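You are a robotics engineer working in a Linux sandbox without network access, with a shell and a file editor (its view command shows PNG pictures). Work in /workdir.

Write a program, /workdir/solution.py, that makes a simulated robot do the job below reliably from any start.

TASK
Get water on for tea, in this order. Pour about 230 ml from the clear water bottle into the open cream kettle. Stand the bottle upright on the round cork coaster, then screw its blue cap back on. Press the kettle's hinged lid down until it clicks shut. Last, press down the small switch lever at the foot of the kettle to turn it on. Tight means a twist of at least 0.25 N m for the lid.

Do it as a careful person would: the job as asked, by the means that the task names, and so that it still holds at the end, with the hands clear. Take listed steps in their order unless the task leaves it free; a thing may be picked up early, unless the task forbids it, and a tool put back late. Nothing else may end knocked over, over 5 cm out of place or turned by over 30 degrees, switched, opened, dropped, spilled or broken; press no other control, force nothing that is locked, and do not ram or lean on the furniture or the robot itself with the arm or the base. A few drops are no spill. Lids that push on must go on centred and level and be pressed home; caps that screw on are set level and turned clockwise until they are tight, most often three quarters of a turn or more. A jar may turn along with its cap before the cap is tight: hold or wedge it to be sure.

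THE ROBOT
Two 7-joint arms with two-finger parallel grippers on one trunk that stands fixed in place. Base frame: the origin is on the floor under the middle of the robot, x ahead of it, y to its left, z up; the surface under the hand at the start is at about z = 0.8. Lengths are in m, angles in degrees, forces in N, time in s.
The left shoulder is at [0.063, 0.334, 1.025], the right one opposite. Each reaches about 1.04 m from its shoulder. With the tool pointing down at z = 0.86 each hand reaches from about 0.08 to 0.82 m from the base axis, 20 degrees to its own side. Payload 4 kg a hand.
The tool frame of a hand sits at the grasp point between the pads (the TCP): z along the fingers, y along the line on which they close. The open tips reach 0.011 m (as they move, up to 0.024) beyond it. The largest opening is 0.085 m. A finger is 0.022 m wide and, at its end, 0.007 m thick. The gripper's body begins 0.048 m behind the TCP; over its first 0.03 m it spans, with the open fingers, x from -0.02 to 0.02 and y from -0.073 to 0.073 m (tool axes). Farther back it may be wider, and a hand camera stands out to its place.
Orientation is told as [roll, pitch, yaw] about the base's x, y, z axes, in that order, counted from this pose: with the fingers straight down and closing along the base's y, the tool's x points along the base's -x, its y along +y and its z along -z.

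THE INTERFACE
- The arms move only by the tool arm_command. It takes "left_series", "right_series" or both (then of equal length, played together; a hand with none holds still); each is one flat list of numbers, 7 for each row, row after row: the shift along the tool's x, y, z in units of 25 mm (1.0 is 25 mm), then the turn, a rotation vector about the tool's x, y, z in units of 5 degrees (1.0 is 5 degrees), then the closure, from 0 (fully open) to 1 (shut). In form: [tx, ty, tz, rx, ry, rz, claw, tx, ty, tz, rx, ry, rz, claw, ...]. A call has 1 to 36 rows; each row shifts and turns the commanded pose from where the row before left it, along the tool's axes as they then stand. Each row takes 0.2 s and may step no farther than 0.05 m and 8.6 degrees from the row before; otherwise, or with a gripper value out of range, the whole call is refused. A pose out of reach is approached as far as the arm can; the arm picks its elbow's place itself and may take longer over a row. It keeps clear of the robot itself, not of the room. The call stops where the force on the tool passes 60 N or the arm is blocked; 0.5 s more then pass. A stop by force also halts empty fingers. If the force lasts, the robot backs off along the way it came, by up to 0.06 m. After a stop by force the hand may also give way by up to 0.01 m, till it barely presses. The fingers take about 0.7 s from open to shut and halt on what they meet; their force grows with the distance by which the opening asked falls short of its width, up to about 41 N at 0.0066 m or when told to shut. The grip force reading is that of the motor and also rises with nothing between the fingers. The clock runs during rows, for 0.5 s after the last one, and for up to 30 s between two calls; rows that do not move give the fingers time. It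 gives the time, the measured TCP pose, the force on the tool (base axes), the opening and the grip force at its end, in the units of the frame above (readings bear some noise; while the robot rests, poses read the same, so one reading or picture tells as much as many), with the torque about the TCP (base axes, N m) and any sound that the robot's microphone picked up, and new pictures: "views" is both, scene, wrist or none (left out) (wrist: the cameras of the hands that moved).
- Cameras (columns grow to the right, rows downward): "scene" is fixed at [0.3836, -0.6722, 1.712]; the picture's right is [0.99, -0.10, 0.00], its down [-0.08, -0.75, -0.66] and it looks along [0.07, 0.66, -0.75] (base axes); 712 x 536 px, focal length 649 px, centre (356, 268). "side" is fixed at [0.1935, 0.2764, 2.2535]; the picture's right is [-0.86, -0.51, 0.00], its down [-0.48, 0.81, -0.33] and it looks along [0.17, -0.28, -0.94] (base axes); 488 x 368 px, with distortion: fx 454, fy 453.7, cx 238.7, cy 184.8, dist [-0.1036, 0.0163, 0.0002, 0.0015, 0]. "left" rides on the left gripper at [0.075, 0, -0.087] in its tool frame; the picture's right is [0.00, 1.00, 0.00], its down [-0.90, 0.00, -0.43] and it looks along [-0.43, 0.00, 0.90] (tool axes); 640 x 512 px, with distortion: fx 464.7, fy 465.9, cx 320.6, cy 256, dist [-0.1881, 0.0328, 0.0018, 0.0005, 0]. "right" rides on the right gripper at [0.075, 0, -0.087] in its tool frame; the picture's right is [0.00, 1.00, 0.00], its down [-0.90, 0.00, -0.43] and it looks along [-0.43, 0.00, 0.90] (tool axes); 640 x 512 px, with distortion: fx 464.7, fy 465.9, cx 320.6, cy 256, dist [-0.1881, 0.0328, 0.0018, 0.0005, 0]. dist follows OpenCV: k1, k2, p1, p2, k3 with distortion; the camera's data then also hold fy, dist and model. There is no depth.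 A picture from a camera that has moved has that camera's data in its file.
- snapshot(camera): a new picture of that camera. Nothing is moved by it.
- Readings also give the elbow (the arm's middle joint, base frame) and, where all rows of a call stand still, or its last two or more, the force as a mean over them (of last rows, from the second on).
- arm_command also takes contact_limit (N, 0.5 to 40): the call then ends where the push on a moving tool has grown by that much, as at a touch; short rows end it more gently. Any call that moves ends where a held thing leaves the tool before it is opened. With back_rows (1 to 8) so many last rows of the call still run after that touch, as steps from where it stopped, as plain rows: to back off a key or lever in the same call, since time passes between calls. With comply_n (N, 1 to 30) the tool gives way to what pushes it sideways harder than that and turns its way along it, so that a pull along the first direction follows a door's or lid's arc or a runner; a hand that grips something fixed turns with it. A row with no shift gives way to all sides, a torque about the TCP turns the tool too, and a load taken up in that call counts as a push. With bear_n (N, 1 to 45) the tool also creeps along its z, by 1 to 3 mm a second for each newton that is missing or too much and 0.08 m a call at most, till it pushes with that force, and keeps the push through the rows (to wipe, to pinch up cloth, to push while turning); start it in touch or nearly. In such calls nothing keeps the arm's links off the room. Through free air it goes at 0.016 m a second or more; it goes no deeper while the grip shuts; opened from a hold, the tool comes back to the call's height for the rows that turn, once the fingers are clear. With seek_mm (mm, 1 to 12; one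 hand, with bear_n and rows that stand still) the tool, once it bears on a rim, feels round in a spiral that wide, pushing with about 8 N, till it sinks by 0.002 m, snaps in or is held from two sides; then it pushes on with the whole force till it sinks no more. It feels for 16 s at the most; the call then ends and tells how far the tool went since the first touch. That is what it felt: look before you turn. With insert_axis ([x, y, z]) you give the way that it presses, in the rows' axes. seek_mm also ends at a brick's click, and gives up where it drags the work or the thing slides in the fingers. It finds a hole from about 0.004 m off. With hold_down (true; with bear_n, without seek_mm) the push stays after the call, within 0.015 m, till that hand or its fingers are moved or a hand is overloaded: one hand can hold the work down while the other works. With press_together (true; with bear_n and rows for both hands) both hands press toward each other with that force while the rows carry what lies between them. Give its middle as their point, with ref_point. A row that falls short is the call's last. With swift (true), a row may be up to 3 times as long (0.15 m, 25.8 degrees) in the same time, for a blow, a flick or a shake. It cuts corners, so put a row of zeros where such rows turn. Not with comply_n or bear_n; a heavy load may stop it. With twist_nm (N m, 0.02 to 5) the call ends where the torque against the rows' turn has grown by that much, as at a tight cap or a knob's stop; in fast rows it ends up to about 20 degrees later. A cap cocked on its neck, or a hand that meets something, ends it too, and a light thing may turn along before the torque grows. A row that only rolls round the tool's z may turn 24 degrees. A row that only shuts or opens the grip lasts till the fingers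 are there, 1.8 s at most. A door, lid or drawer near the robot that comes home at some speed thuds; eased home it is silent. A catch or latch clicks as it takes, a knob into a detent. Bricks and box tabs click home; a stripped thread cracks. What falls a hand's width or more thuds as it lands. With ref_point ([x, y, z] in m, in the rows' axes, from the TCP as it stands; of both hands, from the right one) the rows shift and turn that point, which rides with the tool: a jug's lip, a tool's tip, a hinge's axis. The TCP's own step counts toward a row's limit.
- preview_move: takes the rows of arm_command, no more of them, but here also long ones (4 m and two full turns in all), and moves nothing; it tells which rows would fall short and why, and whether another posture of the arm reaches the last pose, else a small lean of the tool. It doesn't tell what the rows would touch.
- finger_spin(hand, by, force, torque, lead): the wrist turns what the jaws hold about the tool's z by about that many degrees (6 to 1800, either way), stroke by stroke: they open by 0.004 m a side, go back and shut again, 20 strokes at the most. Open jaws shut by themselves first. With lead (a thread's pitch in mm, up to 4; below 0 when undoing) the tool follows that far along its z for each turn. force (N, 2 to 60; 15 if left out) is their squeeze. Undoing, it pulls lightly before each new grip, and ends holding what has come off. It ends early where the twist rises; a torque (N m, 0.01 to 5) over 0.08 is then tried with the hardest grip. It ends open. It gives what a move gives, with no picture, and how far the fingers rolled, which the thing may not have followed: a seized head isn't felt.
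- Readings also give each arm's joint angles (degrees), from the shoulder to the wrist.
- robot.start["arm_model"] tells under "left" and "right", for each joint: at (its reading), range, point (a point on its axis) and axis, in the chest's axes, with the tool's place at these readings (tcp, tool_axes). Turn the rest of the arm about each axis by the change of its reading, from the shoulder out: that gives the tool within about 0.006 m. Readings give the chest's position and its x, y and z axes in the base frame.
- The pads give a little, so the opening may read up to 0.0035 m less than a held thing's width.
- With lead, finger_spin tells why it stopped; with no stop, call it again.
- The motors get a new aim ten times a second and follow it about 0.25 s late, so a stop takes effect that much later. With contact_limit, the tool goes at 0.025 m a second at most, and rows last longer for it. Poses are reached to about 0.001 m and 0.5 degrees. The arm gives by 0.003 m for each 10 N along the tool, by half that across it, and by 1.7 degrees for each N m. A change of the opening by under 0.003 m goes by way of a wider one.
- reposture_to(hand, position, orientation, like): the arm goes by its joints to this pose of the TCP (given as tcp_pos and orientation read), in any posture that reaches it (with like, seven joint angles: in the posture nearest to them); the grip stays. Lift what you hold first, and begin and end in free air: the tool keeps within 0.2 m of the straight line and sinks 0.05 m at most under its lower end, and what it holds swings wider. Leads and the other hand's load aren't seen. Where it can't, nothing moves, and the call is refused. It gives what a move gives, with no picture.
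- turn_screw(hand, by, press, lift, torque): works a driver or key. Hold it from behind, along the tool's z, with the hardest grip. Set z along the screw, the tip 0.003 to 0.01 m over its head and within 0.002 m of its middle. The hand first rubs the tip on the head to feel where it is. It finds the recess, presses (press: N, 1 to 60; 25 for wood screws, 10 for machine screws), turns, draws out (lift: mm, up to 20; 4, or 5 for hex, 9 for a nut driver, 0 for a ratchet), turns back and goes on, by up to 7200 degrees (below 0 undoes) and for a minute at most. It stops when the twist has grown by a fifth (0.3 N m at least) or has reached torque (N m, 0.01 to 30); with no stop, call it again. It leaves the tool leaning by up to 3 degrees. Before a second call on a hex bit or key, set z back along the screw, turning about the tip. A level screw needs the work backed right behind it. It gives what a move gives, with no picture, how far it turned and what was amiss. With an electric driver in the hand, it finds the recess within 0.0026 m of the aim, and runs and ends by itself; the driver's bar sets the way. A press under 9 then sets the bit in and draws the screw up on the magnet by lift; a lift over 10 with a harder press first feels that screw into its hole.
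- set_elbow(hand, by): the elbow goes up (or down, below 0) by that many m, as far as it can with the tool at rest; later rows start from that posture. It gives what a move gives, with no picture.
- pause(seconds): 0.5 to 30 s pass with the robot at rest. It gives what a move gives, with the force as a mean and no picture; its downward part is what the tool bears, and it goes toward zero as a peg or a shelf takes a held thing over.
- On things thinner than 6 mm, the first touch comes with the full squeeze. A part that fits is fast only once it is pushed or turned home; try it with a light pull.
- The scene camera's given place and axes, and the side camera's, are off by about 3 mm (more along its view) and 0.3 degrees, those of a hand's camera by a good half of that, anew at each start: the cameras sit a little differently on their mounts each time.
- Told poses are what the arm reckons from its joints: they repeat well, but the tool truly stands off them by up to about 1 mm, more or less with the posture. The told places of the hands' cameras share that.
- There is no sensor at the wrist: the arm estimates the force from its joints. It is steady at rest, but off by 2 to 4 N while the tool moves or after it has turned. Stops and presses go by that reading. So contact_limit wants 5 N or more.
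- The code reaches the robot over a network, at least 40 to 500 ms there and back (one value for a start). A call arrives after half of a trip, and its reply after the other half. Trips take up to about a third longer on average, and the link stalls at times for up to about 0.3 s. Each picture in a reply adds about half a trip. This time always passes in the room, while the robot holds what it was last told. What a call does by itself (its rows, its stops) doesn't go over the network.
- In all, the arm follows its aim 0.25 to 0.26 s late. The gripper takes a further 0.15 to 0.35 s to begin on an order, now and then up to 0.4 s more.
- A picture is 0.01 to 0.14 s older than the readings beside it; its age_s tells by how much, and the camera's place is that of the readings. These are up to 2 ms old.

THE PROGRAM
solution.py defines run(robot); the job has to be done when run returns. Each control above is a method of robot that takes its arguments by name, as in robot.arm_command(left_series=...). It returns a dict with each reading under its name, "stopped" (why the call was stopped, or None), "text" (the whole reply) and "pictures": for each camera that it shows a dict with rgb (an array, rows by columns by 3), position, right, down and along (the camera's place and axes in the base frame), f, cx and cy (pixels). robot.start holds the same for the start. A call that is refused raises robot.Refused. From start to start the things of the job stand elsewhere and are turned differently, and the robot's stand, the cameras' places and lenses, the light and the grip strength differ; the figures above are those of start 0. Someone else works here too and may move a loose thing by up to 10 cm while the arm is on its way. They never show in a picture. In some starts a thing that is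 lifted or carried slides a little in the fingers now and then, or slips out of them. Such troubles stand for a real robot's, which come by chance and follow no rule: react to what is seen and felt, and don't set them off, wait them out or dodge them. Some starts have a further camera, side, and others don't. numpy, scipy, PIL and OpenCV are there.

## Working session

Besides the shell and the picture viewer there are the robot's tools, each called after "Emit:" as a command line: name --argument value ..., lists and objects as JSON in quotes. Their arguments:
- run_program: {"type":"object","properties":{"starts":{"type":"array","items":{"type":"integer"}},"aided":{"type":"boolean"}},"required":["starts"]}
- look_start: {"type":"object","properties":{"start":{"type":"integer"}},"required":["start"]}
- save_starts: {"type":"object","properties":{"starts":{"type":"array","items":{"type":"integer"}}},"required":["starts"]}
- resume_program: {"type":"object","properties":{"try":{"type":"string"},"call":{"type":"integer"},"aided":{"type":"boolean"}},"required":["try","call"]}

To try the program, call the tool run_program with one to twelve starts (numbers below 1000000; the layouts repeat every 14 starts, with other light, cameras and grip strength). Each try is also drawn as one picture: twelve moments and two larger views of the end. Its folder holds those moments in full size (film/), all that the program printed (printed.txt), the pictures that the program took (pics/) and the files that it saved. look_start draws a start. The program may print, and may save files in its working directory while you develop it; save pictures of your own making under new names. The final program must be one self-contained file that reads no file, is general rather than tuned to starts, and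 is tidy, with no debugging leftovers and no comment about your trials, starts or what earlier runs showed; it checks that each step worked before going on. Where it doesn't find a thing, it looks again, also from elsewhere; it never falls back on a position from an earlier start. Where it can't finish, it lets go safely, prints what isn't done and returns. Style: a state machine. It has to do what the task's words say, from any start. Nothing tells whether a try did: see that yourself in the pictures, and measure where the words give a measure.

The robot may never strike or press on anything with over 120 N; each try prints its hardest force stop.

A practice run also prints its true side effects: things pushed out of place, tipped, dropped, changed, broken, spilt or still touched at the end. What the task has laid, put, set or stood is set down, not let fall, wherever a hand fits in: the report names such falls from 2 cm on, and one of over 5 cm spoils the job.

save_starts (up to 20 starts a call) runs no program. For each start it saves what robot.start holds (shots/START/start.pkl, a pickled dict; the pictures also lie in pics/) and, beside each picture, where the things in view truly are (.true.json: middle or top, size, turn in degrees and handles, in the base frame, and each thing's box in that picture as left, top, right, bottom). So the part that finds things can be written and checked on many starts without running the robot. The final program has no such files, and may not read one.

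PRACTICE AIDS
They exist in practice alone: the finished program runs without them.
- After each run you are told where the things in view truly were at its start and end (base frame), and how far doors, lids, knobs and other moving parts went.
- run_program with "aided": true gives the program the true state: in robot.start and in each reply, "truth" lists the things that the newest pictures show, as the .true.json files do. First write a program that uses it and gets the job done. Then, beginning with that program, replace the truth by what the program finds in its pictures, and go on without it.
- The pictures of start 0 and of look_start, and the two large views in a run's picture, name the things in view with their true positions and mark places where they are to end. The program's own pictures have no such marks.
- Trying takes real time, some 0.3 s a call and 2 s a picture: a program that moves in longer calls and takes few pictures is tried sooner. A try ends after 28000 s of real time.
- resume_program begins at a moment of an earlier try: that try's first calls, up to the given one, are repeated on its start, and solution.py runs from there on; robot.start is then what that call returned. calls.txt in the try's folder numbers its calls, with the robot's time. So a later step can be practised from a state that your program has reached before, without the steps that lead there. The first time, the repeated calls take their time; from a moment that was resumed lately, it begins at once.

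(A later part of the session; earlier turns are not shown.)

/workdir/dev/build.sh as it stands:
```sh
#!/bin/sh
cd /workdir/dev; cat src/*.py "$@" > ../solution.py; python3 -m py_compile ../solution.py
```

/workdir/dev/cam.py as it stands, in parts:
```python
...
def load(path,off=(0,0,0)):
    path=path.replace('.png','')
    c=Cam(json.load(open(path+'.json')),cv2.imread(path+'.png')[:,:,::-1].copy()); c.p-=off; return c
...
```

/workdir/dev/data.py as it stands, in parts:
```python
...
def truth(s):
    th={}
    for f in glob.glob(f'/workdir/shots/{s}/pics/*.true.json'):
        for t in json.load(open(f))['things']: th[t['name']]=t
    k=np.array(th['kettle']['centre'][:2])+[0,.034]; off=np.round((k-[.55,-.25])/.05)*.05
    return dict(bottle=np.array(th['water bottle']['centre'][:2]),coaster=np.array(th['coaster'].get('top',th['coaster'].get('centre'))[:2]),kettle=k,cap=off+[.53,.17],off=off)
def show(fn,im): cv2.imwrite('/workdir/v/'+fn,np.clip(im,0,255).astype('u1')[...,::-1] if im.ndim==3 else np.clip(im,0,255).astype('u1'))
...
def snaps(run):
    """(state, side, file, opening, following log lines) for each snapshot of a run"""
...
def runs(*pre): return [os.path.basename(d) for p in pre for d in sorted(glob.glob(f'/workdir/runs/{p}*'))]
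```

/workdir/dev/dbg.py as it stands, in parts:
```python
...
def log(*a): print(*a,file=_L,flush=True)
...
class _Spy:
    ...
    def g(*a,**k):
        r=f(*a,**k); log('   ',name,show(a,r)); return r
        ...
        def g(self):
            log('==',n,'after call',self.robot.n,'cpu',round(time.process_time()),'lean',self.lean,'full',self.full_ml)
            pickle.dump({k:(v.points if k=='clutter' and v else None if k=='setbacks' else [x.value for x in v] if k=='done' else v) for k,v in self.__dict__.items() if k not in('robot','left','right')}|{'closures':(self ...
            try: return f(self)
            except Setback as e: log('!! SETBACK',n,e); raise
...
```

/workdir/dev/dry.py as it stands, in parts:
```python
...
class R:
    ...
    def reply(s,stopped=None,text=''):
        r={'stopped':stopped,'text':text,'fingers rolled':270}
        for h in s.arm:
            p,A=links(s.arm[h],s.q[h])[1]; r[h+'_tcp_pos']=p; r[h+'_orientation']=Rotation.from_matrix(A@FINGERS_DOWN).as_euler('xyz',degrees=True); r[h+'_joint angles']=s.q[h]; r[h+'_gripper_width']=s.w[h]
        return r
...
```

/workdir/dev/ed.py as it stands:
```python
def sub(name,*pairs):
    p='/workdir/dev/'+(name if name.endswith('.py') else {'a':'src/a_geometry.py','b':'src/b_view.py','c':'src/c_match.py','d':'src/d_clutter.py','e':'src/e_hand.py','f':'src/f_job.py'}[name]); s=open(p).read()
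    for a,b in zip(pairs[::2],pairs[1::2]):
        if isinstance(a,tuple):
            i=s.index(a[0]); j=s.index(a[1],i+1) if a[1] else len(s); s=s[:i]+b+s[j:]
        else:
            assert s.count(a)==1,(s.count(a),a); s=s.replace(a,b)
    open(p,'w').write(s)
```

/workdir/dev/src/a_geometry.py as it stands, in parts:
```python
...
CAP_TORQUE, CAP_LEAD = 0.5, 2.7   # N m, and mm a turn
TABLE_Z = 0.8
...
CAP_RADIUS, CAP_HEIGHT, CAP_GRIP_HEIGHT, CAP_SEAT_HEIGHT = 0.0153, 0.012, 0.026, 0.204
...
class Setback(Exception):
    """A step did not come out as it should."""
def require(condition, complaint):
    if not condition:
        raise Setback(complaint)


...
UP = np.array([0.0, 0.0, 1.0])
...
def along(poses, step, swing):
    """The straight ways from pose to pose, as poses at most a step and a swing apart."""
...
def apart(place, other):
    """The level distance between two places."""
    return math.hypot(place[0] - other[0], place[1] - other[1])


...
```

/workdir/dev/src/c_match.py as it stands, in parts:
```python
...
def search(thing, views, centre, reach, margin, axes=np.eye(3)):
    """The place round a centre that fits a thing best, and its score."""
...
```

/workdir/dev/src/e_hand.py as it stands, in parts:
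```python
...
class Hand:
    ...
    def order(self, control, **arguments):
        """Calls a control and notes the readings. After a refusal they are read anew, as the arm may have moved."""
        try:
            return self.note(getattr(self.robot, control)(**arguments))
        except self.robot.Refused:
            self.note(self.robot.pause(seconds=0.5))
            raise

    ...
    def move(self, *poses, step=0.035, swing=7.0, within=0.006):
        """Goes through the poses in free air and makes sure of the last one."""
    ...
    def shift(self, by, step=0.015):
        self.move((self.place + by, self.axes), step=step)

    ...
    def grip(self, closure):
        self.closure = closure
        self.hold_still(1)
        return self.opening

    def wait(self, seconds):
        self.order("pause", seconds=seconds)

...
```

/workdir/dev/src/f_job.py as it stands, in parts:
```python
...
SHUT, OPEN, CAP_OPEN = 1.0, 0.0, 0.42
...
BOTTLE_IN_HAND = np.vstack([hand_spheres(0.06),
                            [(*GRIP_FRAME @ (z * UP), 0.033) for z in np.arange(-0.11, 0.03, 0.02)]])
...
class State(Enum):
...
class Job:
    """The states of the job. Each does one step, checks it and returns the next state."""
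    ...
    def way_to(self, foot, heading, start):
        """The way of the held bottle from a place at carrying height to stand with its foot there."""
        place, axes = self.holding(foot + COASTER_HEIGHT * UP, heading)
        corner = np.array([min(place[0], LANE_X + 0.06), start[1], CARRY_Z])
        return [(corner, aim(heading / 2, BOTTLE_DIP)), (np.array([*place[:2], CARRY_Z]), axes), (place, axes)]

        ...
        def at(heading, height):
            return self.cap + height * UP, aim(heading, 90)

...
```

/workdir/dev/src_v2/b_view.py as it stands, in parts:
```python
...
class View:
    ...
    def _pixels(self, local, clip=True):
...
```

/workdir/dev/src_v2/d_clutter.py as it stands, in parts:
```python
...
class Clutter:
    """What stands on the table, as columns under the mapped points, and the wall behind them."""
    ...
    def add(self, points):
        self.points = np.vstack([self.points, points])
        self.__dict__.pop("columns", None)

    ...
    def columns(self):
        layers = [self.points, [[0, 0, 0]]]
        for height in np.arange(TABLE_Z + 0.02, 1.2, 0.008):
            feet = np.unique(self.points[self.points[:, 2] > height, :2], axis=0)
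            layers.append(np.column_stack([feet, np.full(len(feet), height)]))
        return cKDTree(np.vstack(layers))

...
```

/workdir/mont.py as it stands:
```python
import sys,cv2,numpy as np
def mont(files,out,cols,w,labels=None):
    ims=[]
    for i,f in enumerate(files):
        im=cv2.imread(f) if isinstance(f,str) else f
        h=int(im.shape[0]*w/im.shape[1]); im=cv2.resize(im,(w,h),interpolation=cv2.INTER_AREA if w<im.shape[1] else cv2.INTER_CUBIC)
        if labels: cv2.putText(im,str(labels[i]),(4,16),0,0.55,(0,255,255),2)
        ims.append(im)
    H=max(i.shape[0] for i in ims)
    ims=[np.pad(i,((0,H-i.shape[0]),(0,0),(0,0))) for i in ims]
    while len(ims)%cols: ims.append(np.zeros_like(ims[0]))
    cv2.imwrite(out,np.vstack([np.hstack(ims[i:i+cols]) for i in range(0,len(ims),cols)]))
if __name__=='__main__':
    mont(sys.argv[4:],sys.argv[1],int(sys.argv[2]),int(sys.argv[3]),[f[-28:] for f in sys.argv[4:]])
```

```bash
cd /workdir/dev; cat > t31.py <<'E'
from data import *
d=pickle.load(open('/workdir/runs/020_start30/job_104_stand_bottle.pkl','rb'))
P=d['clutter']; C=Clutter(P); print(len(P),C.wall_x,d['coaster'],d['bottle'],d['ring_in_grip'],d['lean'])
J=Job.__new__(Job); J.__dict__.update(d); J.clutter=C
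start=np.array([0.6222,-0.044,1.1328])
for h in range(20,80,10):
    way=J.way_to(d['coaster'],h,start)
    ps=along(way,.02,10)
    cen=np.array([p+BOTTLE_IN_HAND[:,:3]@a.T for p,a in ps]); dist,idx=C.columns.query(cen)
    room=dist-BOTTLE_IN_HAND[:,3]; i,j=np.unravel_index(room.argmin(),room.shape)
    print(h,room.min().round(4),i,len(ps),ps[i][0],BOTTLE_IN_HAND[j],C.columns.data[idx[i,j]])
im=np.full((1300,700,3),255,'u1')
for p in P[np.argsort(P[:,2])]:
    c=cv2.applyColorMap(np.uint8([[np.clip((p[2]-.8)/.4*255,0,255)]]),cv2.COLORMAP_JET)[0,0]
    cv2.circle(im,(int((p[0]-.2)*1000),int((.7-p[1])*1000)),2,[int(x) for x in c[::-1]],-1)
cv2.circle(im,(int((d['coaster'][0]-.2)*1000),int((.7-d['coaster'][1])*1000)),50,(0,0,0),1)
show('c30.png',np.rot90(im))
E
python3 t31.py
```

```text
11722 0.76 [0.4097 0.2958 0.8   ] [0.6698 0.1343 0.8   ] [0.0031 0.0027 0.065 ] -0.847602636069009
20 -0.0227 3 28 [0.406  0.0157 1.13  ] [-0.0953  0.      0.055   0.033 ] [0.416 0.016 1.02 ]
30 -0.023 3 28 [0.4063 0.0156 1.13  ] [-0.0953  0.      0.055   0.033 ] [0.416 0.016 1.02 ]
40 -0.0234 3 28 [0.4067 0.0155 1.13  ] [-0.0953  0.      0.055   0.033 ] [0.416 0.016 1.02 ]
50 -0.0239 3 28 [0.4072 0.0154 1.13  ] [-0.0953  0.      0.055   0.033 ] [0.416 0.016 1.02 ]
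60 -0.0245 3 28 [0.4077 0.0154 1.13  ] [-0.0953  0.      0.055   0.033 ] [0.416 0.016 1.02 ]
70 -0.0252 3 28 [0.4084 0.0153 1.13  ] [-0.0953  0.      0.055   0.033 ] [0.416 0.016 1.02 ]
```

View /workdir/v/c30.png

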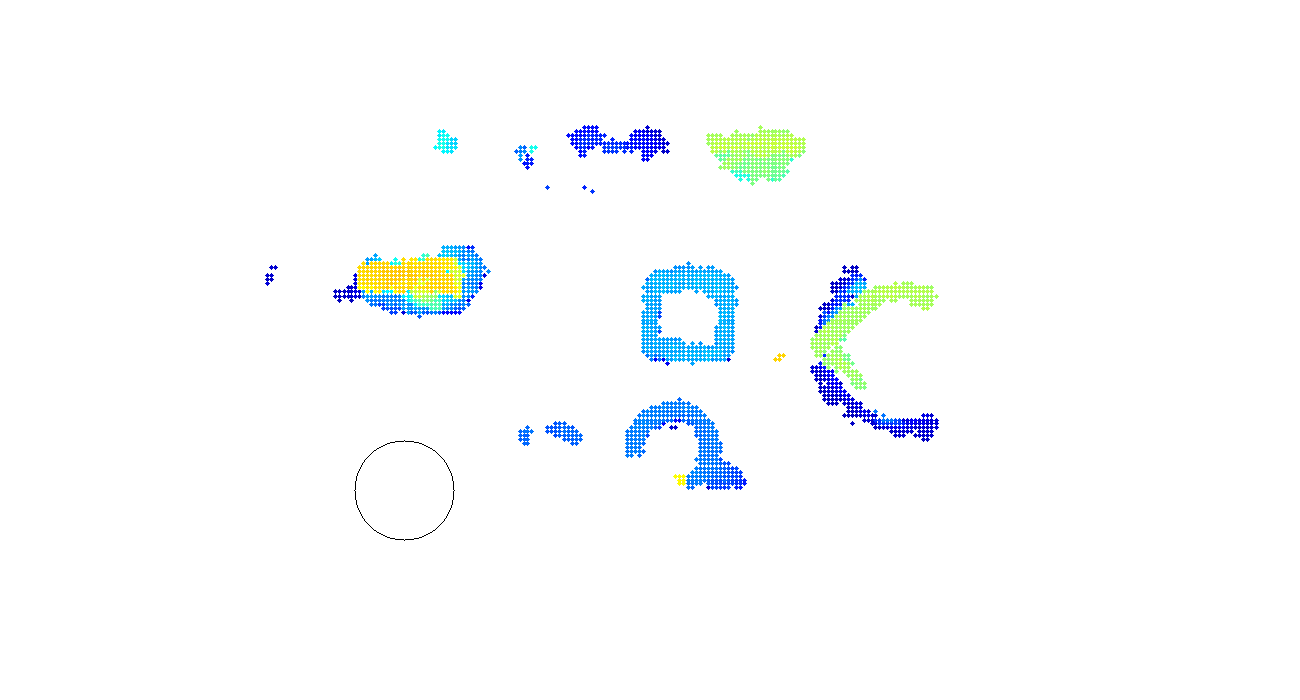

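```bash
cd /workdir/dev; cat > t32.py <<'E'
from data import *
from scipy.sparse.csgraph import connected_components
rows=[]
for r in runs('018','019','020'):
    fs=sorted(glob.glob(f'/workdir/runs/{r}/job_*_take_bottle.pkl'))
    for f in fs:
        d=pickle.load(open(f,'rb')); P=d['clutter']; off=d['kettle']-[.55,-.25,0]; off[2]=0
        t=cKDTree(P); n,lab=connected_components(t.sparse_distance_matrix(t,.009))
        for k in range(n):
            Q=P[lab==k]-off
            if Q[:,2].max()>.93 and len(Q)<400 and Q[:,0].mean()<.72:
                c=Q.mean(0)
                what='spray' if abs(c[0]-.62)<.06 and abs(c[1]-.23)<.1 else 'kettle' if apart(c,(.55,-.28))<.14 else 'STRAY'
                rows.append((what,len(Q),r,c.round(3),Q[:,2].max().round(3)))
for w in('STRAY','spray','kettle'):
    R=[x for x in rows if x[0]==w]; print(w,len(R),sorted(x[1] for x in R))
for x in sorted([x for x in rows if x[0]=='STRAY'],key=lambda x:-x[1])[:12]: print(x)
E
python3 t32.py
```

```text
STRAY 30 [1, 1, 1, 1, 4, 9, 10, 11, 13, 14, 15, 15, 16, 18, 18, 20, 20, 24, 25, 33, 70, 71, 74, 78, 79, 80, 82, 84, 87, 89]
spray 7 [1, 6, 15, 17, 20, 29, 194]
kettle 109 [1, 2, 2, 2, 2, 3, 3, 3, 5, 6, 6, 7, 9, 10, 10, 10, 10, 11, 12, 12, 13, 13, 13, 14, 14, 15, 15, 15, 16, 16, 17, 17, 17, 18, 19, 19, 20, 20, 24, 24, 25, 26, 26, 28, 29, 30, 31, 32, 33, 33, 34, 34, 35, 36, 36, 39, 40, 41, 42, 44, 46, 52, 54, 56, 58, 63, 70, 71, 72, 74, 90, 102, 118, 123, 129, 129, 132, 139, 139, 148, 149, 156, 157, 166, 171, 172, 182, 202, 205, 227, 227, 237, 237, 240, 246, 252, 268, 275, 281, 288, 291, 312, 315, 317, 321, 329, 335, 372, 391]
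('STRAY', 89, '020_start35', array([0.496, 0.435, 0.979]), np.float64(0.984))
('STRAY', 87, '020_start35', array([0.495, 0.435, 0.979]), np.float64(0.988))
('STRAY', 84, '020_start28', array([0.497, 0.435, 0.977]), np.float64(0.984))
('STRAY', 82, '020_start31', array([0.396, 0.437, 0.986]), np.float64(0.992))
('STRAY', 80, '020_start27', array([0.445, 0.436, 0.984]), np.float64(0.988))
('STRAY', 79, '020_start31', array([0.397, 0.438, 0.986]), np.float64(0.992))
('STRAY', 78, '020_start35', array([0.495, 0.435, 0.98 ]), np.float64(0.984))
('STRAY', 74, '020_start37', array([0.394, 0.44 , 0.982]), np.float64(0.988))
('STRAY', 71, '020_start37', array([0.392, 0.441, 0.981]), np.float64(0.988))
('STRAY', 70, '020_start27', array([0.445, 0.436, 0.985]), np.float64(0.992))
('STRAY', 33, '020_start36', array([0.441, 0.388, 0.977]), np.float64(0.988))
('STRAY', 25, '020_start27', array([0.418, 0.412, 1.068]), np.float64(1.072))
```

```bash
cd /workdir/dev; cat > t33.py <<'E'
from data import *
for r in runs(*sys.argv[1:]):
    out=[]
    for s in snaps(r):
        if s['side']=='right' and 'look_at_held_bottle' in s['after']:
            t=s['truth'].get('water bottle'); m=re.search(r'look_at_held_bottle \[(.*?)\]',s['after']); g=np.array(m[1].split(),float)
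            out.append('%s w%.1f h%.0f/%.0f'%(s['state'][0],s['w']*1000,(s['pos'][2]-t[2]+.106)*1000,201-g[2]))
    print(r,' | '.join(out))
    out=[]
    for s in snaps(r):
        if 'look_at_held_cap' in s['after']:
            m=re.search(r'look_at_held_cap \[(.*?)\]',s['after']); g=np.array(m[1].split(),float)
            k=[k for k in s['truth'] if k.startswith('lid0.03')]
            out.append('w%.1f %s true %s'%(s['w']*1000,(g*1000).round(1),((s['pos']-s['truth'][k[0]])*1000).round(0)[2] if k else ''))
    print('     cap',' | '.join(out))
E
python3 t33.py 020
```

```text
020_start26 t w61.3 h135/139 | t w61.3 h135/139 | p w61.3 h134/139 | t w61.3 h136/139 | t w61.3 h135/139 | p w61.3 h134/139 | p w61.3 h135/139
     cap w31.6 [ 1.3  1.7 26.4] true 20.0 | w31.6 [ 1.3  1.5 26.4] true 20.0 | w31.6 [ 1.2  1.6 26.4] true 19.0
020_start27 t w58.3 h135/137 | t w58.3 h135/137 | p w58.3 h135/137 | t w59.5 h136/137 | t w59.5 h135/137 | p w59.5 h135/137 | p w58.8 h136/137
     cap w31.6 [-0.2 -1.6 26.4] true 20.0 | w31.6 [-0.5 -1.8 26.4] true 20.0 | w31.6 [-0.  -2.2 26.4] true 21.0
020_start28 t w60.1 h135/141 | t w60.1 h136/143 | p w60.1 h135/142 | t w59.3 h135/140 | t w59.3 h135/142 | p w59.3 h135/141 | p w59.3 h134/141
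     cap w31.7 [ 0.4 -1.7 26. ] true 20.0 | w31.7 [ 0.3 -1.9 26. ] true 20.0 | w31.7 [ 0.2 -2.  26. ] true 19.0
020_start29 t w60.5 h135/136 | t w59.8 h136/135 | p w59.5 h137/138 | t w59.5 h135/136 | t w58.8 h136/137 | p w58.8 h136/136 | p w58.8 h137/136
     cap w31.6 [-0.4  0.6 26.9] true 21.0 | w31.6 [ 0.1 -0.  26.9] true 21.0 | w31.3 [-0.3  0.7 26.9] true 20.0
020_start30 t w59.7 h135/138 | t w59.7 h135/136 | p w59.7 h134/136 | t w60.7 h135/137 | t w60.7 h135/137 | p w60.7 h134/135 | p w60.7 h134/136 | t w60.7 h134/136 | t w60.7 h134/136
     cap w31.7 [-0.1 -0.9 25.7] true 19.0 | w31.7 [-0.2 -0.7 25.7] true 19.0 | w31.7 [ 0.2 -0.6 25.7] true 19.0
020_start31 t w59.5 h136/136 | t w58.8 h136/136 | p w58.8 h136/137 | t w60.4 h134/135 | t w60.4 h135/136 | p w60.4 h136/135 | p w60.4 h136/135
     cap w31.6 [-0.3 -2.2 26.2] true 21.0 | w31.2 [-0.2 -1.8 26.2] true 18.0 | w31.2 [ 0.5 -1.9 26.2] true 18.0
020_start32 t w60.8 h136/141 | t w60.8 h135/140 | p w60.8 h135/140 | t w61.2 h135/139 | t w61.2 h135/140 | p w61.2 h134/139 | p w60.8 h135/140
     cap w31.6 [-0.7 -1.  27.1] true 21.0 | w31.6 [-0.7 -1.7 27.1] true 20.0 | w31.6 [ 0.4 -0.7 27.1] true 20.0
020_start33 t w59.3 h135/135 | t w59.3 h135/135 | p w59.3 h134/135 | t w59.7 h135/135 | t w59.7 h135/137 | p w59.7 h136/136 | p w59.7 h136/135
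     cap w31.6 [ 0.9  0.9 25.7] true 19.0 | w31.6 [ 1.   0.8 25.7] true 19.0 | w31.6 [ 0.8  0.7 25.7] true 19.0
020_start34 t w56.6 h153/156 | t w61.2 h135/138 | t w61.2 h135/138 | p w61.2 h136/138 | t w60.4 h134/137 | t w60.4 h134/137 | p w60.4 h134/136 | p w59.7 h133/137
     cap w31.5 [-0.2 -0.  25.6] true 19.0 | w31.5 [-0.4 -0.4 25.6] true 18.0 | w31.2 [-1.4  0.1 25.6] true 18.0
020_start35 t w58.8 h135/143 | t w58.8 h136/143 | p w58.8 h136/143 | t w59.9 h135/141 | t w58.8 h135/142 | t w58.8 h135/141 | p w58.8 h135/142 | p w58.8 h139/145
     cap w31.6 [ 0.6 -1.8 25.4] true 19.0 | w31.6 [ 0.5 -1.8 25.4] true 19.0 | w31.6 [ 1.3 -1.4 25.4] true 18.0
020_start36 t w59.5 h135/143 | t w59.5 h136/143 | p w59.5 h136/142 | t w60.5 h135/142 | t w60.5 h135/142 | p w60.5 h134/142 | p w60.5 h136/142
     cap w31.6 [ 0.2  1.2 26.1] true 21.0 | w31.6 [-0.3  0.8 26.1] true 20.0 | w31.6 [-0.3  0.4 26.1] true 20.0
020_start37 t w60.2 h135/134 | t w60.2 h135/135 | p w60.2 h135/134 | t w60.2 h135/134 | t w60.2 h135/135 | p w60.2 h135/134 | p w60.2 h135/134
     cap w31.7 [ 0.8 -1.6 25.8] true 20.0 | w31.4 [-0.3 -1.3 25.8] true 17.0 | w31.4 [ 1.  -1.  25.8] true 18.0
```

```bash
cd /workdir/dev; cat > t34.py <<'E'
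from data import *
for r in runs(*sys.argv[1:]):
    L=open(f'/workdir/runs/{r}/log.txt').read()
    S=[s for s in snaps(r) if s['state']=='stand_bottle']
    s=S[-1]; b=s['truth']['water bottle']
    c=np.array(re.findall(r'search coaster_shape \[(.*?)\]',s['after'])[-1].split(),float)
    est=np.array(re.findall(r'search ring_shape \[(.*?)\]',s['after'])[-1].split(),float)
    lean=re.findall(r'== stand_bottle .* lean (\S+)',L)[-1]
    g=re.findall(r'look_at_held_bottle \[(.*?)\]',L)[-1]
    print(r,'off coaster',((b-c)[:2]*1000).round(0),'est',((est-c)[:2]*1000).round(0),'lean',lean[:5],'ring',np.array(g.split(),float).round(0))
E
python3 t34.py 020
```

```text
Traceback (most recent call last):
  File "/workdir/dev/t34.py", line 7, in <module>
    est=np.array(re.findall(r'search ring_shape \[(.*?)\]',s['after'])[-1].split(),float)
                 ~~~~~~~~~~~~~~~~~~~~~~~~~~~~~~~~~~~~~~~~~~~~~~~~~~~~~^^^^
IndexError: list index out of range
```

```bash
cd /workdir/dev; sed -i "s/s=S\[-1\]; b=/s=S[-1]; s['after']+=S[-2]['after']; b=/; s/s\['after'\]+=S/s['after']+='\\\\n'+S/" t34.py; python3 t34.py 020
```

```text
020_start26 off coaster [2. 3.] est [3. 0.] lean -0.45 ring [ 2.  3. 62.]
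020_start27 off coaster [-4. -1.] est [-3.  0.] lean -1.64 ring [-0. -1. 64.]
020_start28 off coaster [-3. -2.] est [-5.  3.] lean -0.29 ring [ 7. -1. 60.]
020_start29 off coaster [-3.  6.] est [1. 4.] lean -0.54 ring [-1. -1. 65.]
020_start30 off coaster [-2. -2.] est [-3.  2.] lean 0.0 ring [ 4.  2. 65.]
020_start31 off coaster [-3.  2.] est [2. 1.] lean -1.28 ring [-2.  2. 66.]
020_start32 off coaster [-2.  0.] est [-0.  2.] lean -2.24 ring [-1.  0. 61.]
020_start33 off coaster [-4.  2.] est [-5.  4.] lean -0.37 ring [ 0. -1. 66.]
020_start34 off coaster [-3.  0.] est [-2.  3.] lean -2.62 ring [-1. -1. 64.]
020_start35 off coaster [-3. -3.] est [-5.  2.] lean -5.88 ring [-1.  1. 56.]
020_start36 off coaster [0. 1.] est [0. 1.] lean 1.462 ring [ 6.  1. 59.]
020_start37 off coaster [-1.  0.] est [-2.  4.] lean -0.68 ring [-0.  0. 67.]
```

```bash
cd /workdir/dev; cat > t35.py <<'E'
from data import *
for r in runs(*sys.argv[1:]):
    L=open(f'/workdir/runs/{r}/log.txt').read(); s=int(r.split('start')[1]); T=truth(s%14)
    f=sorted(glob.glob(f'/workdir/runs/{r}/job_*_take_bottle.pkl'),key=lambda x:int(re.search(r'job_(\d+)',x)[1]))
    if not f: continue
    d=pickle.load(open(f[0],'rb'))
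    print(r,s%14,*[(k,((d[k][:2]-T[k])*1000).round(0).tolist()) for k in('bottle','coaster','cap','kettle')])
E
python3 t35.py 017 018 019 020
```

```text
017_start20 6 ('bottle', [1.0, -4.0]) ('coaster', [4.0, -2.0]) ('cap', [3.0, -3.0]) ('kettle', [-1.0, -5.0])
017_start21 7 ('bottle', [1.0, 1.0]) ('coaster', [3.0, -1.0]) ('cap', [3.0, -0.0]) ('kettle', [0.0, -1.0])
017_start22 8 ('bottle', [1.0, -1.0]) ('coaster', [2.0, -0.0]) ('cap', [2.0, -1.0]) ('kettle', [2.0, -3.0])
017_start23 9 ('bottle', [3.0, 1.0]) ('coaster', [1.0, 1.0]) ('cap', [2.0, 1.0]) ('kettle', [1.0, -0.0])
017_start24 10 ('bottle', [0.0, -1.0]) ('coaster', [3.0, 0.0]) ('cap', [2.0, -1.0]) ('kettle', [-1.0, -2.0])
017_start25 11 ('bottle', [-1.0, -1.0]) ('coaster', [2.0, -0.0]) ('cap', [2.0, -0.0]) ('kettle', [0.0, -1.0])
020_start26 12 ('bottle', [-0.0, -1.0]) ('coaster', [4.0, 1.0]) ('cap', [4.0, 0.0]) ('kettle', [-1.0, -0.0])
020_start27 13 ('bottle', [-4.0, 2.0]) ('coaster', [-2.0, 1.0]) ('cap', [0.0, -0.0]) ('kettle', [0.0, -2.0])
020_start28 0 ('bottle', [-9.0, -2.0]) ('coaster', [-1.0, 1.0]) ('cap', [-2.0, -0.0]) ('kettle', [-1.0, -2.0])
020_start29 1 ('bottle', [1.0, 2.0]) ('coaster', [2.0, 2.0]) ('cap', [2.0, 2.0]) ('kettle', [1.0, -1.0])
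020_start30 2 ('bottle', [-2.0, 2.0]) ('coaster', [2.0, 3.0]) ('cap', [3.0, 2.0]) ('kettle', [3.0, -1.0])
020_start31 3 ('bottle', [1.0, 2.0]) ('coaster', [3.0, 3.0]) ('cap', [2.0, 2.0]) ('kettle', [0.0, -1.0])
020_start32 4 ('bottle', [-2.0, 2.0]) ('coaster', [1.0, 2.0]) ('cap', [-0.0, 0.0]) ('kettle', [-1.0, -4.0])
020_start33 5 ('bottle', [-7.0, 2.0]) ('coaster', [2.0, 1.0]) ('cap', [2.0, 1.0]) ('kettle', [1.0, -1.0])
020_start34 6 ('bottle', [-3.0, 2.0]) ('coaster', [1.0, 2.0]) ('cap', [3.0, 2.0]) ('kettle', [2.0, -2.0])
020_start35 7 ('bottle', [-6.0, 4.0]) ('coaster', [-0.0, 2.0]) ('cap', [1.0, 1.0]) ('kettle', [-1.0, -1.0])
020_start36 8 ('bottle', [-5.0, 0.0]) ('coaster', [0.0, -1.0]) ('cap', [-1.0, -1.0]) ('kettle', [-1.0, -2.0])
020_start37 9 ('bottle', [-6.0, 0.0]) ('coaster', [1.0, 4.0]) ('cap', [-0.0, 3.0]) ('kettle', [1.0, -2.0])
```

```bash
cd /workdir/dev; cp -r src src_v3; cat > e9.py <<'E'
from ed import sub
sub('b', "self._pixels(local, clip=False)", "self._pixels(local)", "def _pixels(self, local, clip=True):", "def _pixels(self, local):")
sub('d', """    return cells[cKDTree(cells).query_ball_point(cells, 0.013, return_length=True) >= 16]
""", """    cells = cells[neighbours(cells, 0.013) >= 16]
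    return cells[(cells[:, 2] < TABLE_Z + 0.13) | (neighbours(cells, 0.03) >= 40)]
""",
"""def map_clutter(sweeps):
    \"\"\"The points above the table on which at least three views agree; a sweep is one camera's row of views.\"\"\"
""", """def neighbours(points, radius):
    return cKDTree(points).query_ball_point(points, radius, return_length=True)


def map_clutter(sweeps):
    \"\"\"The points above the table on which three views agree, without specks; a sweep is a camera's row of views.\"\"\"
""")
sub('e', """        self.opening = reply[f"{self.side}_gripper_width"]
""", """        self.opening, self.clock = reply[f"{self.side}_gripper_width"], reply["clock"]
""",
"""        self.order("pause", seconds=seconds)
""", """        end = self.clock + seconds
        while self.clock < end - 0.5:
            self.order("pause", seconds=min(end - self.clock, 2))
""",
"""        \"\"\"1 where the arm follows the poses off its joints' ends, its elbow high and clear; below 0 where it hardly can.\"\"\"
""", """        \"\"\"1 if the arm follows the poses off its joints' ends, its elbow high and clear; below 0 if hardly.\"\"\"
""")
sub('f', """        hand.move(way[0], step=0.005)
        hand.wait(1)
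""", """        hand.move(way[0], step=0.005)
""",
"""        hand.move(at(heading, CAP_GRIP_HEIGHT + 0.012), step=0.005)
        hand.wait(1)
""", """        hand.move(at(heading, CAP_GRIP_HEIGHT + 0.012), step=0.005)
""",
"""        require(hand.opening > self.grip_width - 0.008, "the bottle has slipped")
""", """        require(not self.bottle_has_slipped(), "the bottle has slipped")
""",
"""        if hand.opening < self.grip_width - 0.008:
""", """        if self.bottle_has_slipped():
""",
"""    def holds_cap(self):
""", """    def bottle_has_slipped(self):
        \"\"\"The bottle narrows above the grip, so the fingers close as it slides down.\"\"\"
        return self.right.opening < self.grip_width - 0.0035

    def holds_cap(self):
""")
E
python3 e9.py; awk 'length>120{print FILENAME": "FNR": "length}' src/*.py; cat dry.sh; grep -n "clock\|def pause" dry.py
```

```text
#!/bin/bash
cd /workdir/dev; export OMP_NUM_THREADS=1
python3 dry.py $1 0 1 2 3 4 5 6 > d1.txt 2>&1 & python3 dry.py $1 7 8 9 10 11 12 13 > d2.txt 2>&1; wait; (tail -14 d1.txt; tail -14 d2.txt) | tr -d "'," | cut -c1-260
47:    def pause(s,seconds): return s.reply()
```

```bash
cd /workdir/dev; sed -n 25,50p dry.py | cut -c1-220; python3 - <<'E'
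from data import *
for s in range(14): print(s,truth(s)['bottle'],truth(s)['coaster'],truth(s)['off'])
E
```

```text
        v=dict(arms=(np.linalg.norm(B['left'][:,None,:3]-B['right'][None,:,:3],axis=2)-B['left'][:,None,3]-B['right'][None,:,3]).min()*1000+5,shelf=shelf.min()*1000-5,wall=((b[:,1]-b[:,3]).min()+.78-s.off[1])*1000-50,
               mast=(apart(links(s.arm[h],j)[0][3],MAST)-.16)*1000,elbow=(links(s.arm[h],j)[0][3][2]-1.1)*1000,joint=min((j-rg[:,0]).min(),(rg[:,1]-j).min())-2)
        for k,x in v.items():
            if x<0: key=(s.state,h[0],k); s.stat[key]=min(s.stat.get(key,0),round(x))
    def arm_command(s,left_series=None,right_series=None,**kw):
        h='left' if left_series else 'right'; rows=np.reshape(left_series or right_series,(-1,7)); a=s.arm[h]; p,A=links(a,s.q[h])[1]
        stop=None
        if 'contact_limit' in kw: rows=rows[:0 if s.last=='touch' else max(len(rows)-(10 if s.w[h]>.05 else 4),0)]; stop='touch'
        s.last=stop; s.pressed=s.pressed or (stop and s.state=='shut_lid')
        for r in rows:
            assert np.linalg.norm(r[:3])<=2 and np.linalg.norm(r[3:6])<=1.72
            new=(p+A@r[:3]*.025,A@turn(r[3:6],5))
            for m in along([(p,A),new],.012,2.5)[1:]: s.q[h]=a.step(a.step(s.q[h],m)[0],m)[0]
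            p,A=new; s.watch(h)
            w=.085*(1-r[6])
            if r[6]==1: w=.0315 if h=='left' else .06 if s.state in('take_bottle','pour','stand_bottle','set_cap','screw_cap','recover') else 0
            s.w[h]=w
        return s.reply(stop,'heard: click')
    def reposture_to(s,hand,position,orientation,like):
        a=s.arm[hand]; pose=(np.array(position),Rotation.from_euler('xyz',orientation,degrees=True).as_matrix()@FINGERS_DOWN); j=np.array(like,float)
        for i in range(30): j=a.step(j,pose)[0]
        s.q[hand]=j; s.watch(hand); s.notes.append(s.state[:6]+hand[0]) if like!=list(map(float,HOME_POSTURE)) else 0; return s.reply()
    def pause(s,seconds): return s.reply()
    def set_elbow(s,**k): return s.reply()
    def finger_spin(s,**k): return s.reply('torque')
class NoView:
0 [ 0.716 -0.034] [0.428 0.259] [0. 0.]
1 [0.773 0.127] [0.476 0.31 ] [0.1  0.05]
2 [0.669 0.131] [0.408 0.293] [0.   0.05]
3 [0.701 0.12 ] [0.525 0.263] [0.1 0. ]
4 [0.702 0.113] [0.447 0.356] [0.05 0.05]
5 [0.802 0.168] [0.583 0.396] [0.1 0.1]
6 [0.741 0.116] [0.443 0.304] [0.05 0.05]
7 [ 0.697 -0.008] [0.466 0.32 ] [0. 0.]
8 [0.705 0.111] [0.449 0.269] [0.05 0.05]
9 [0.793 0.023] [0.529 0.286] [0.1 0. ]
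10 [0.812 0.177] [0.598 0.355] [0.1  0.05]
11 [ 0.696 -0.037] [0.444 0.284] [0. 0.]
12 [0.61  0.206] [0.43  0.398] [0.  0.1]
13 [0.745 0.015] [0.499 0.287] [0.05 0.  ]
```

```bash
cd /workdir/dev; sed -n 8,22p dry.py | cut -c1-260
```

```text
        P.append(axes@p+shift); shift,axes=shift+axes@(p-r@p),axes@r
    return np.array(P),(axes@a.tcp+shift,axes@a.tool)
def balls(a,j):
    P,(p,R)=links(a,j); h=hand_spheres(.06)
    return np.vstack([np.c_[p+h[:,:3]@R.T,h[:,3]],np.c_[np.linspace(P[1],P[3],8),[.06]*8],np.c_[np.linspace(P[3],P[5],7),[.055]*7]])
class R:
    class Refused(Exception): pass
    def __init__(s,off):
        s.start=S0; s.off=off; s.arm={h:Arm(S0,h) for h in('left','right')}; s.q={h:np.array(S0[h+'_joint angles']) for h in s.arm}; s.w={h:.085 for h in s.arm}; s.job=None; s.stat={}; s.last=None
    def reply(s,stopped=None,text=''):
        r={'stopped':stopped,'text':text,'fingers rolled':270}
        for h in s.arm:
            p,A=links(s.arm[h],s.q[h])[1]; r[h+'_tcp_pos']=p; r[h+'_orientation']=Rotation.from_matrix(A@FINGERS_DOWN).as_euler('xyz',degrees=True); r[h+'_joint angles']=s.q[h]; r[h+'_gripper_width']=s.w[h]
        return r
    def watch(s,h):
```

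```bash
cd /workdir/dev; sed -i "s/r={'stopped':stopped,'text':text,'fingers rolled':270}/s.t=getattr(s,'t',0)+2; r={'stopped':stopped,'text':text,'fingers rolled':270,'clock':s.t}/" dry.py
cat > x_faults.py <<'E'

# ---- injected faults (development only)
_LAY={0:(.716,-.034),1:(.773,.127),2:(.669,.131),3:(.701,.12),4:(.702,.113),5:(.802,.168)}
_CO={0:(.428,.259),1:(.476,.31),2:(.408,.293),3:(.525,.263),4:(.447,.356),5:(.583,.396)}
_F={'k':None,'armed':True}
_survey=Job.survey
def _s(self):
    r=_survey(self)
    if _F['k'] is None:
        k=[k for k in _LAY if apart(_LAY[k],self.bottle)<.015 and apart(_CO[k],self.coaster)<.012]
        _F['k']=k[0] if k else -1; log('FAULT',_F['k']); print('fault',_F['k'])
        if _F['k'] in(0,1,2,3,4): self.done.add(State.POUR)
        if _F['k']==3: self.bottle=self.bottle+[0.0,-.07,0]
        if _F['k']==4: self.cap=self.cap+[-.01,-.06,0]; self.coaster=self.coaster+[.03,.07,0]
        if _F['k']==5: self.kettle=self.kettle+[-.03,-.03,0]
    return r
Job.survey=_s
_screw=Job.screw_cap
def _sc(self):
    if _F['k']==0 and _F['armed']:
        _F['armed']=False; self.cap_is_in_thread=True
        self.left.order("finger_spin", hand="left", by=130, force=20, torque=CAP_TORQUE, lead=CAP_LEAD)
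        raise Setback('injected: cocked')
    return _screw(self)
Job.screw_cap=_sc
_lc=Job.look_at_held_cap
def _l(self):
    if _F['armed'] and (_F['k']==1 and self.left.place[2]<.9 or _F['k']==2 and self.left.place[2]>1):
        _F['armed']=False
        if _F['k']==1: self.left.shift(.025*UP)
        self.left.grip(CAP_OPEN); self.left.grip(SHUT)
    return _lc(self)
Job.look_at_held_cap=_l
ATTEMPTS=3
E
./dry.sh - | tail -30; ./build.sh dbg.py x_faults.py
```

```text
0  [15 -30 50 -40] [take_br set_car] {screw_cap/r/joint: -2} 2
1  [15 -30 50 -40] [take_br] {} 3
2  [15 -30 50 -40] [take_br set_car] {} 2
3  [15 -30 40 -40] [take_br set_car] {set_cap/r/arms: -1} 3
4  [15 -30 50 -40] [take_br set_car] {} 3
5  [15 -30 50 -40] [take_br] {} 4
6  [15 -30 50 -40] [take_br set_car] {} 3
7  [15 -30 50 -40] [take_br] {} 2
8  [15 -30 50 -40] [take_br stand_l set_car] {} 3
9  [0 -30 50 -40] [take_br] {} 3
10  [15 -30 50 -40] [take_br] {} 3
11  [0 -30 50 -40] [take_br set_car] {} 2
12  [15 -30 50 -40] [take_br set_car] {} 2
13  [10 -30 50 -40] [take_br set_car] {} 3
```

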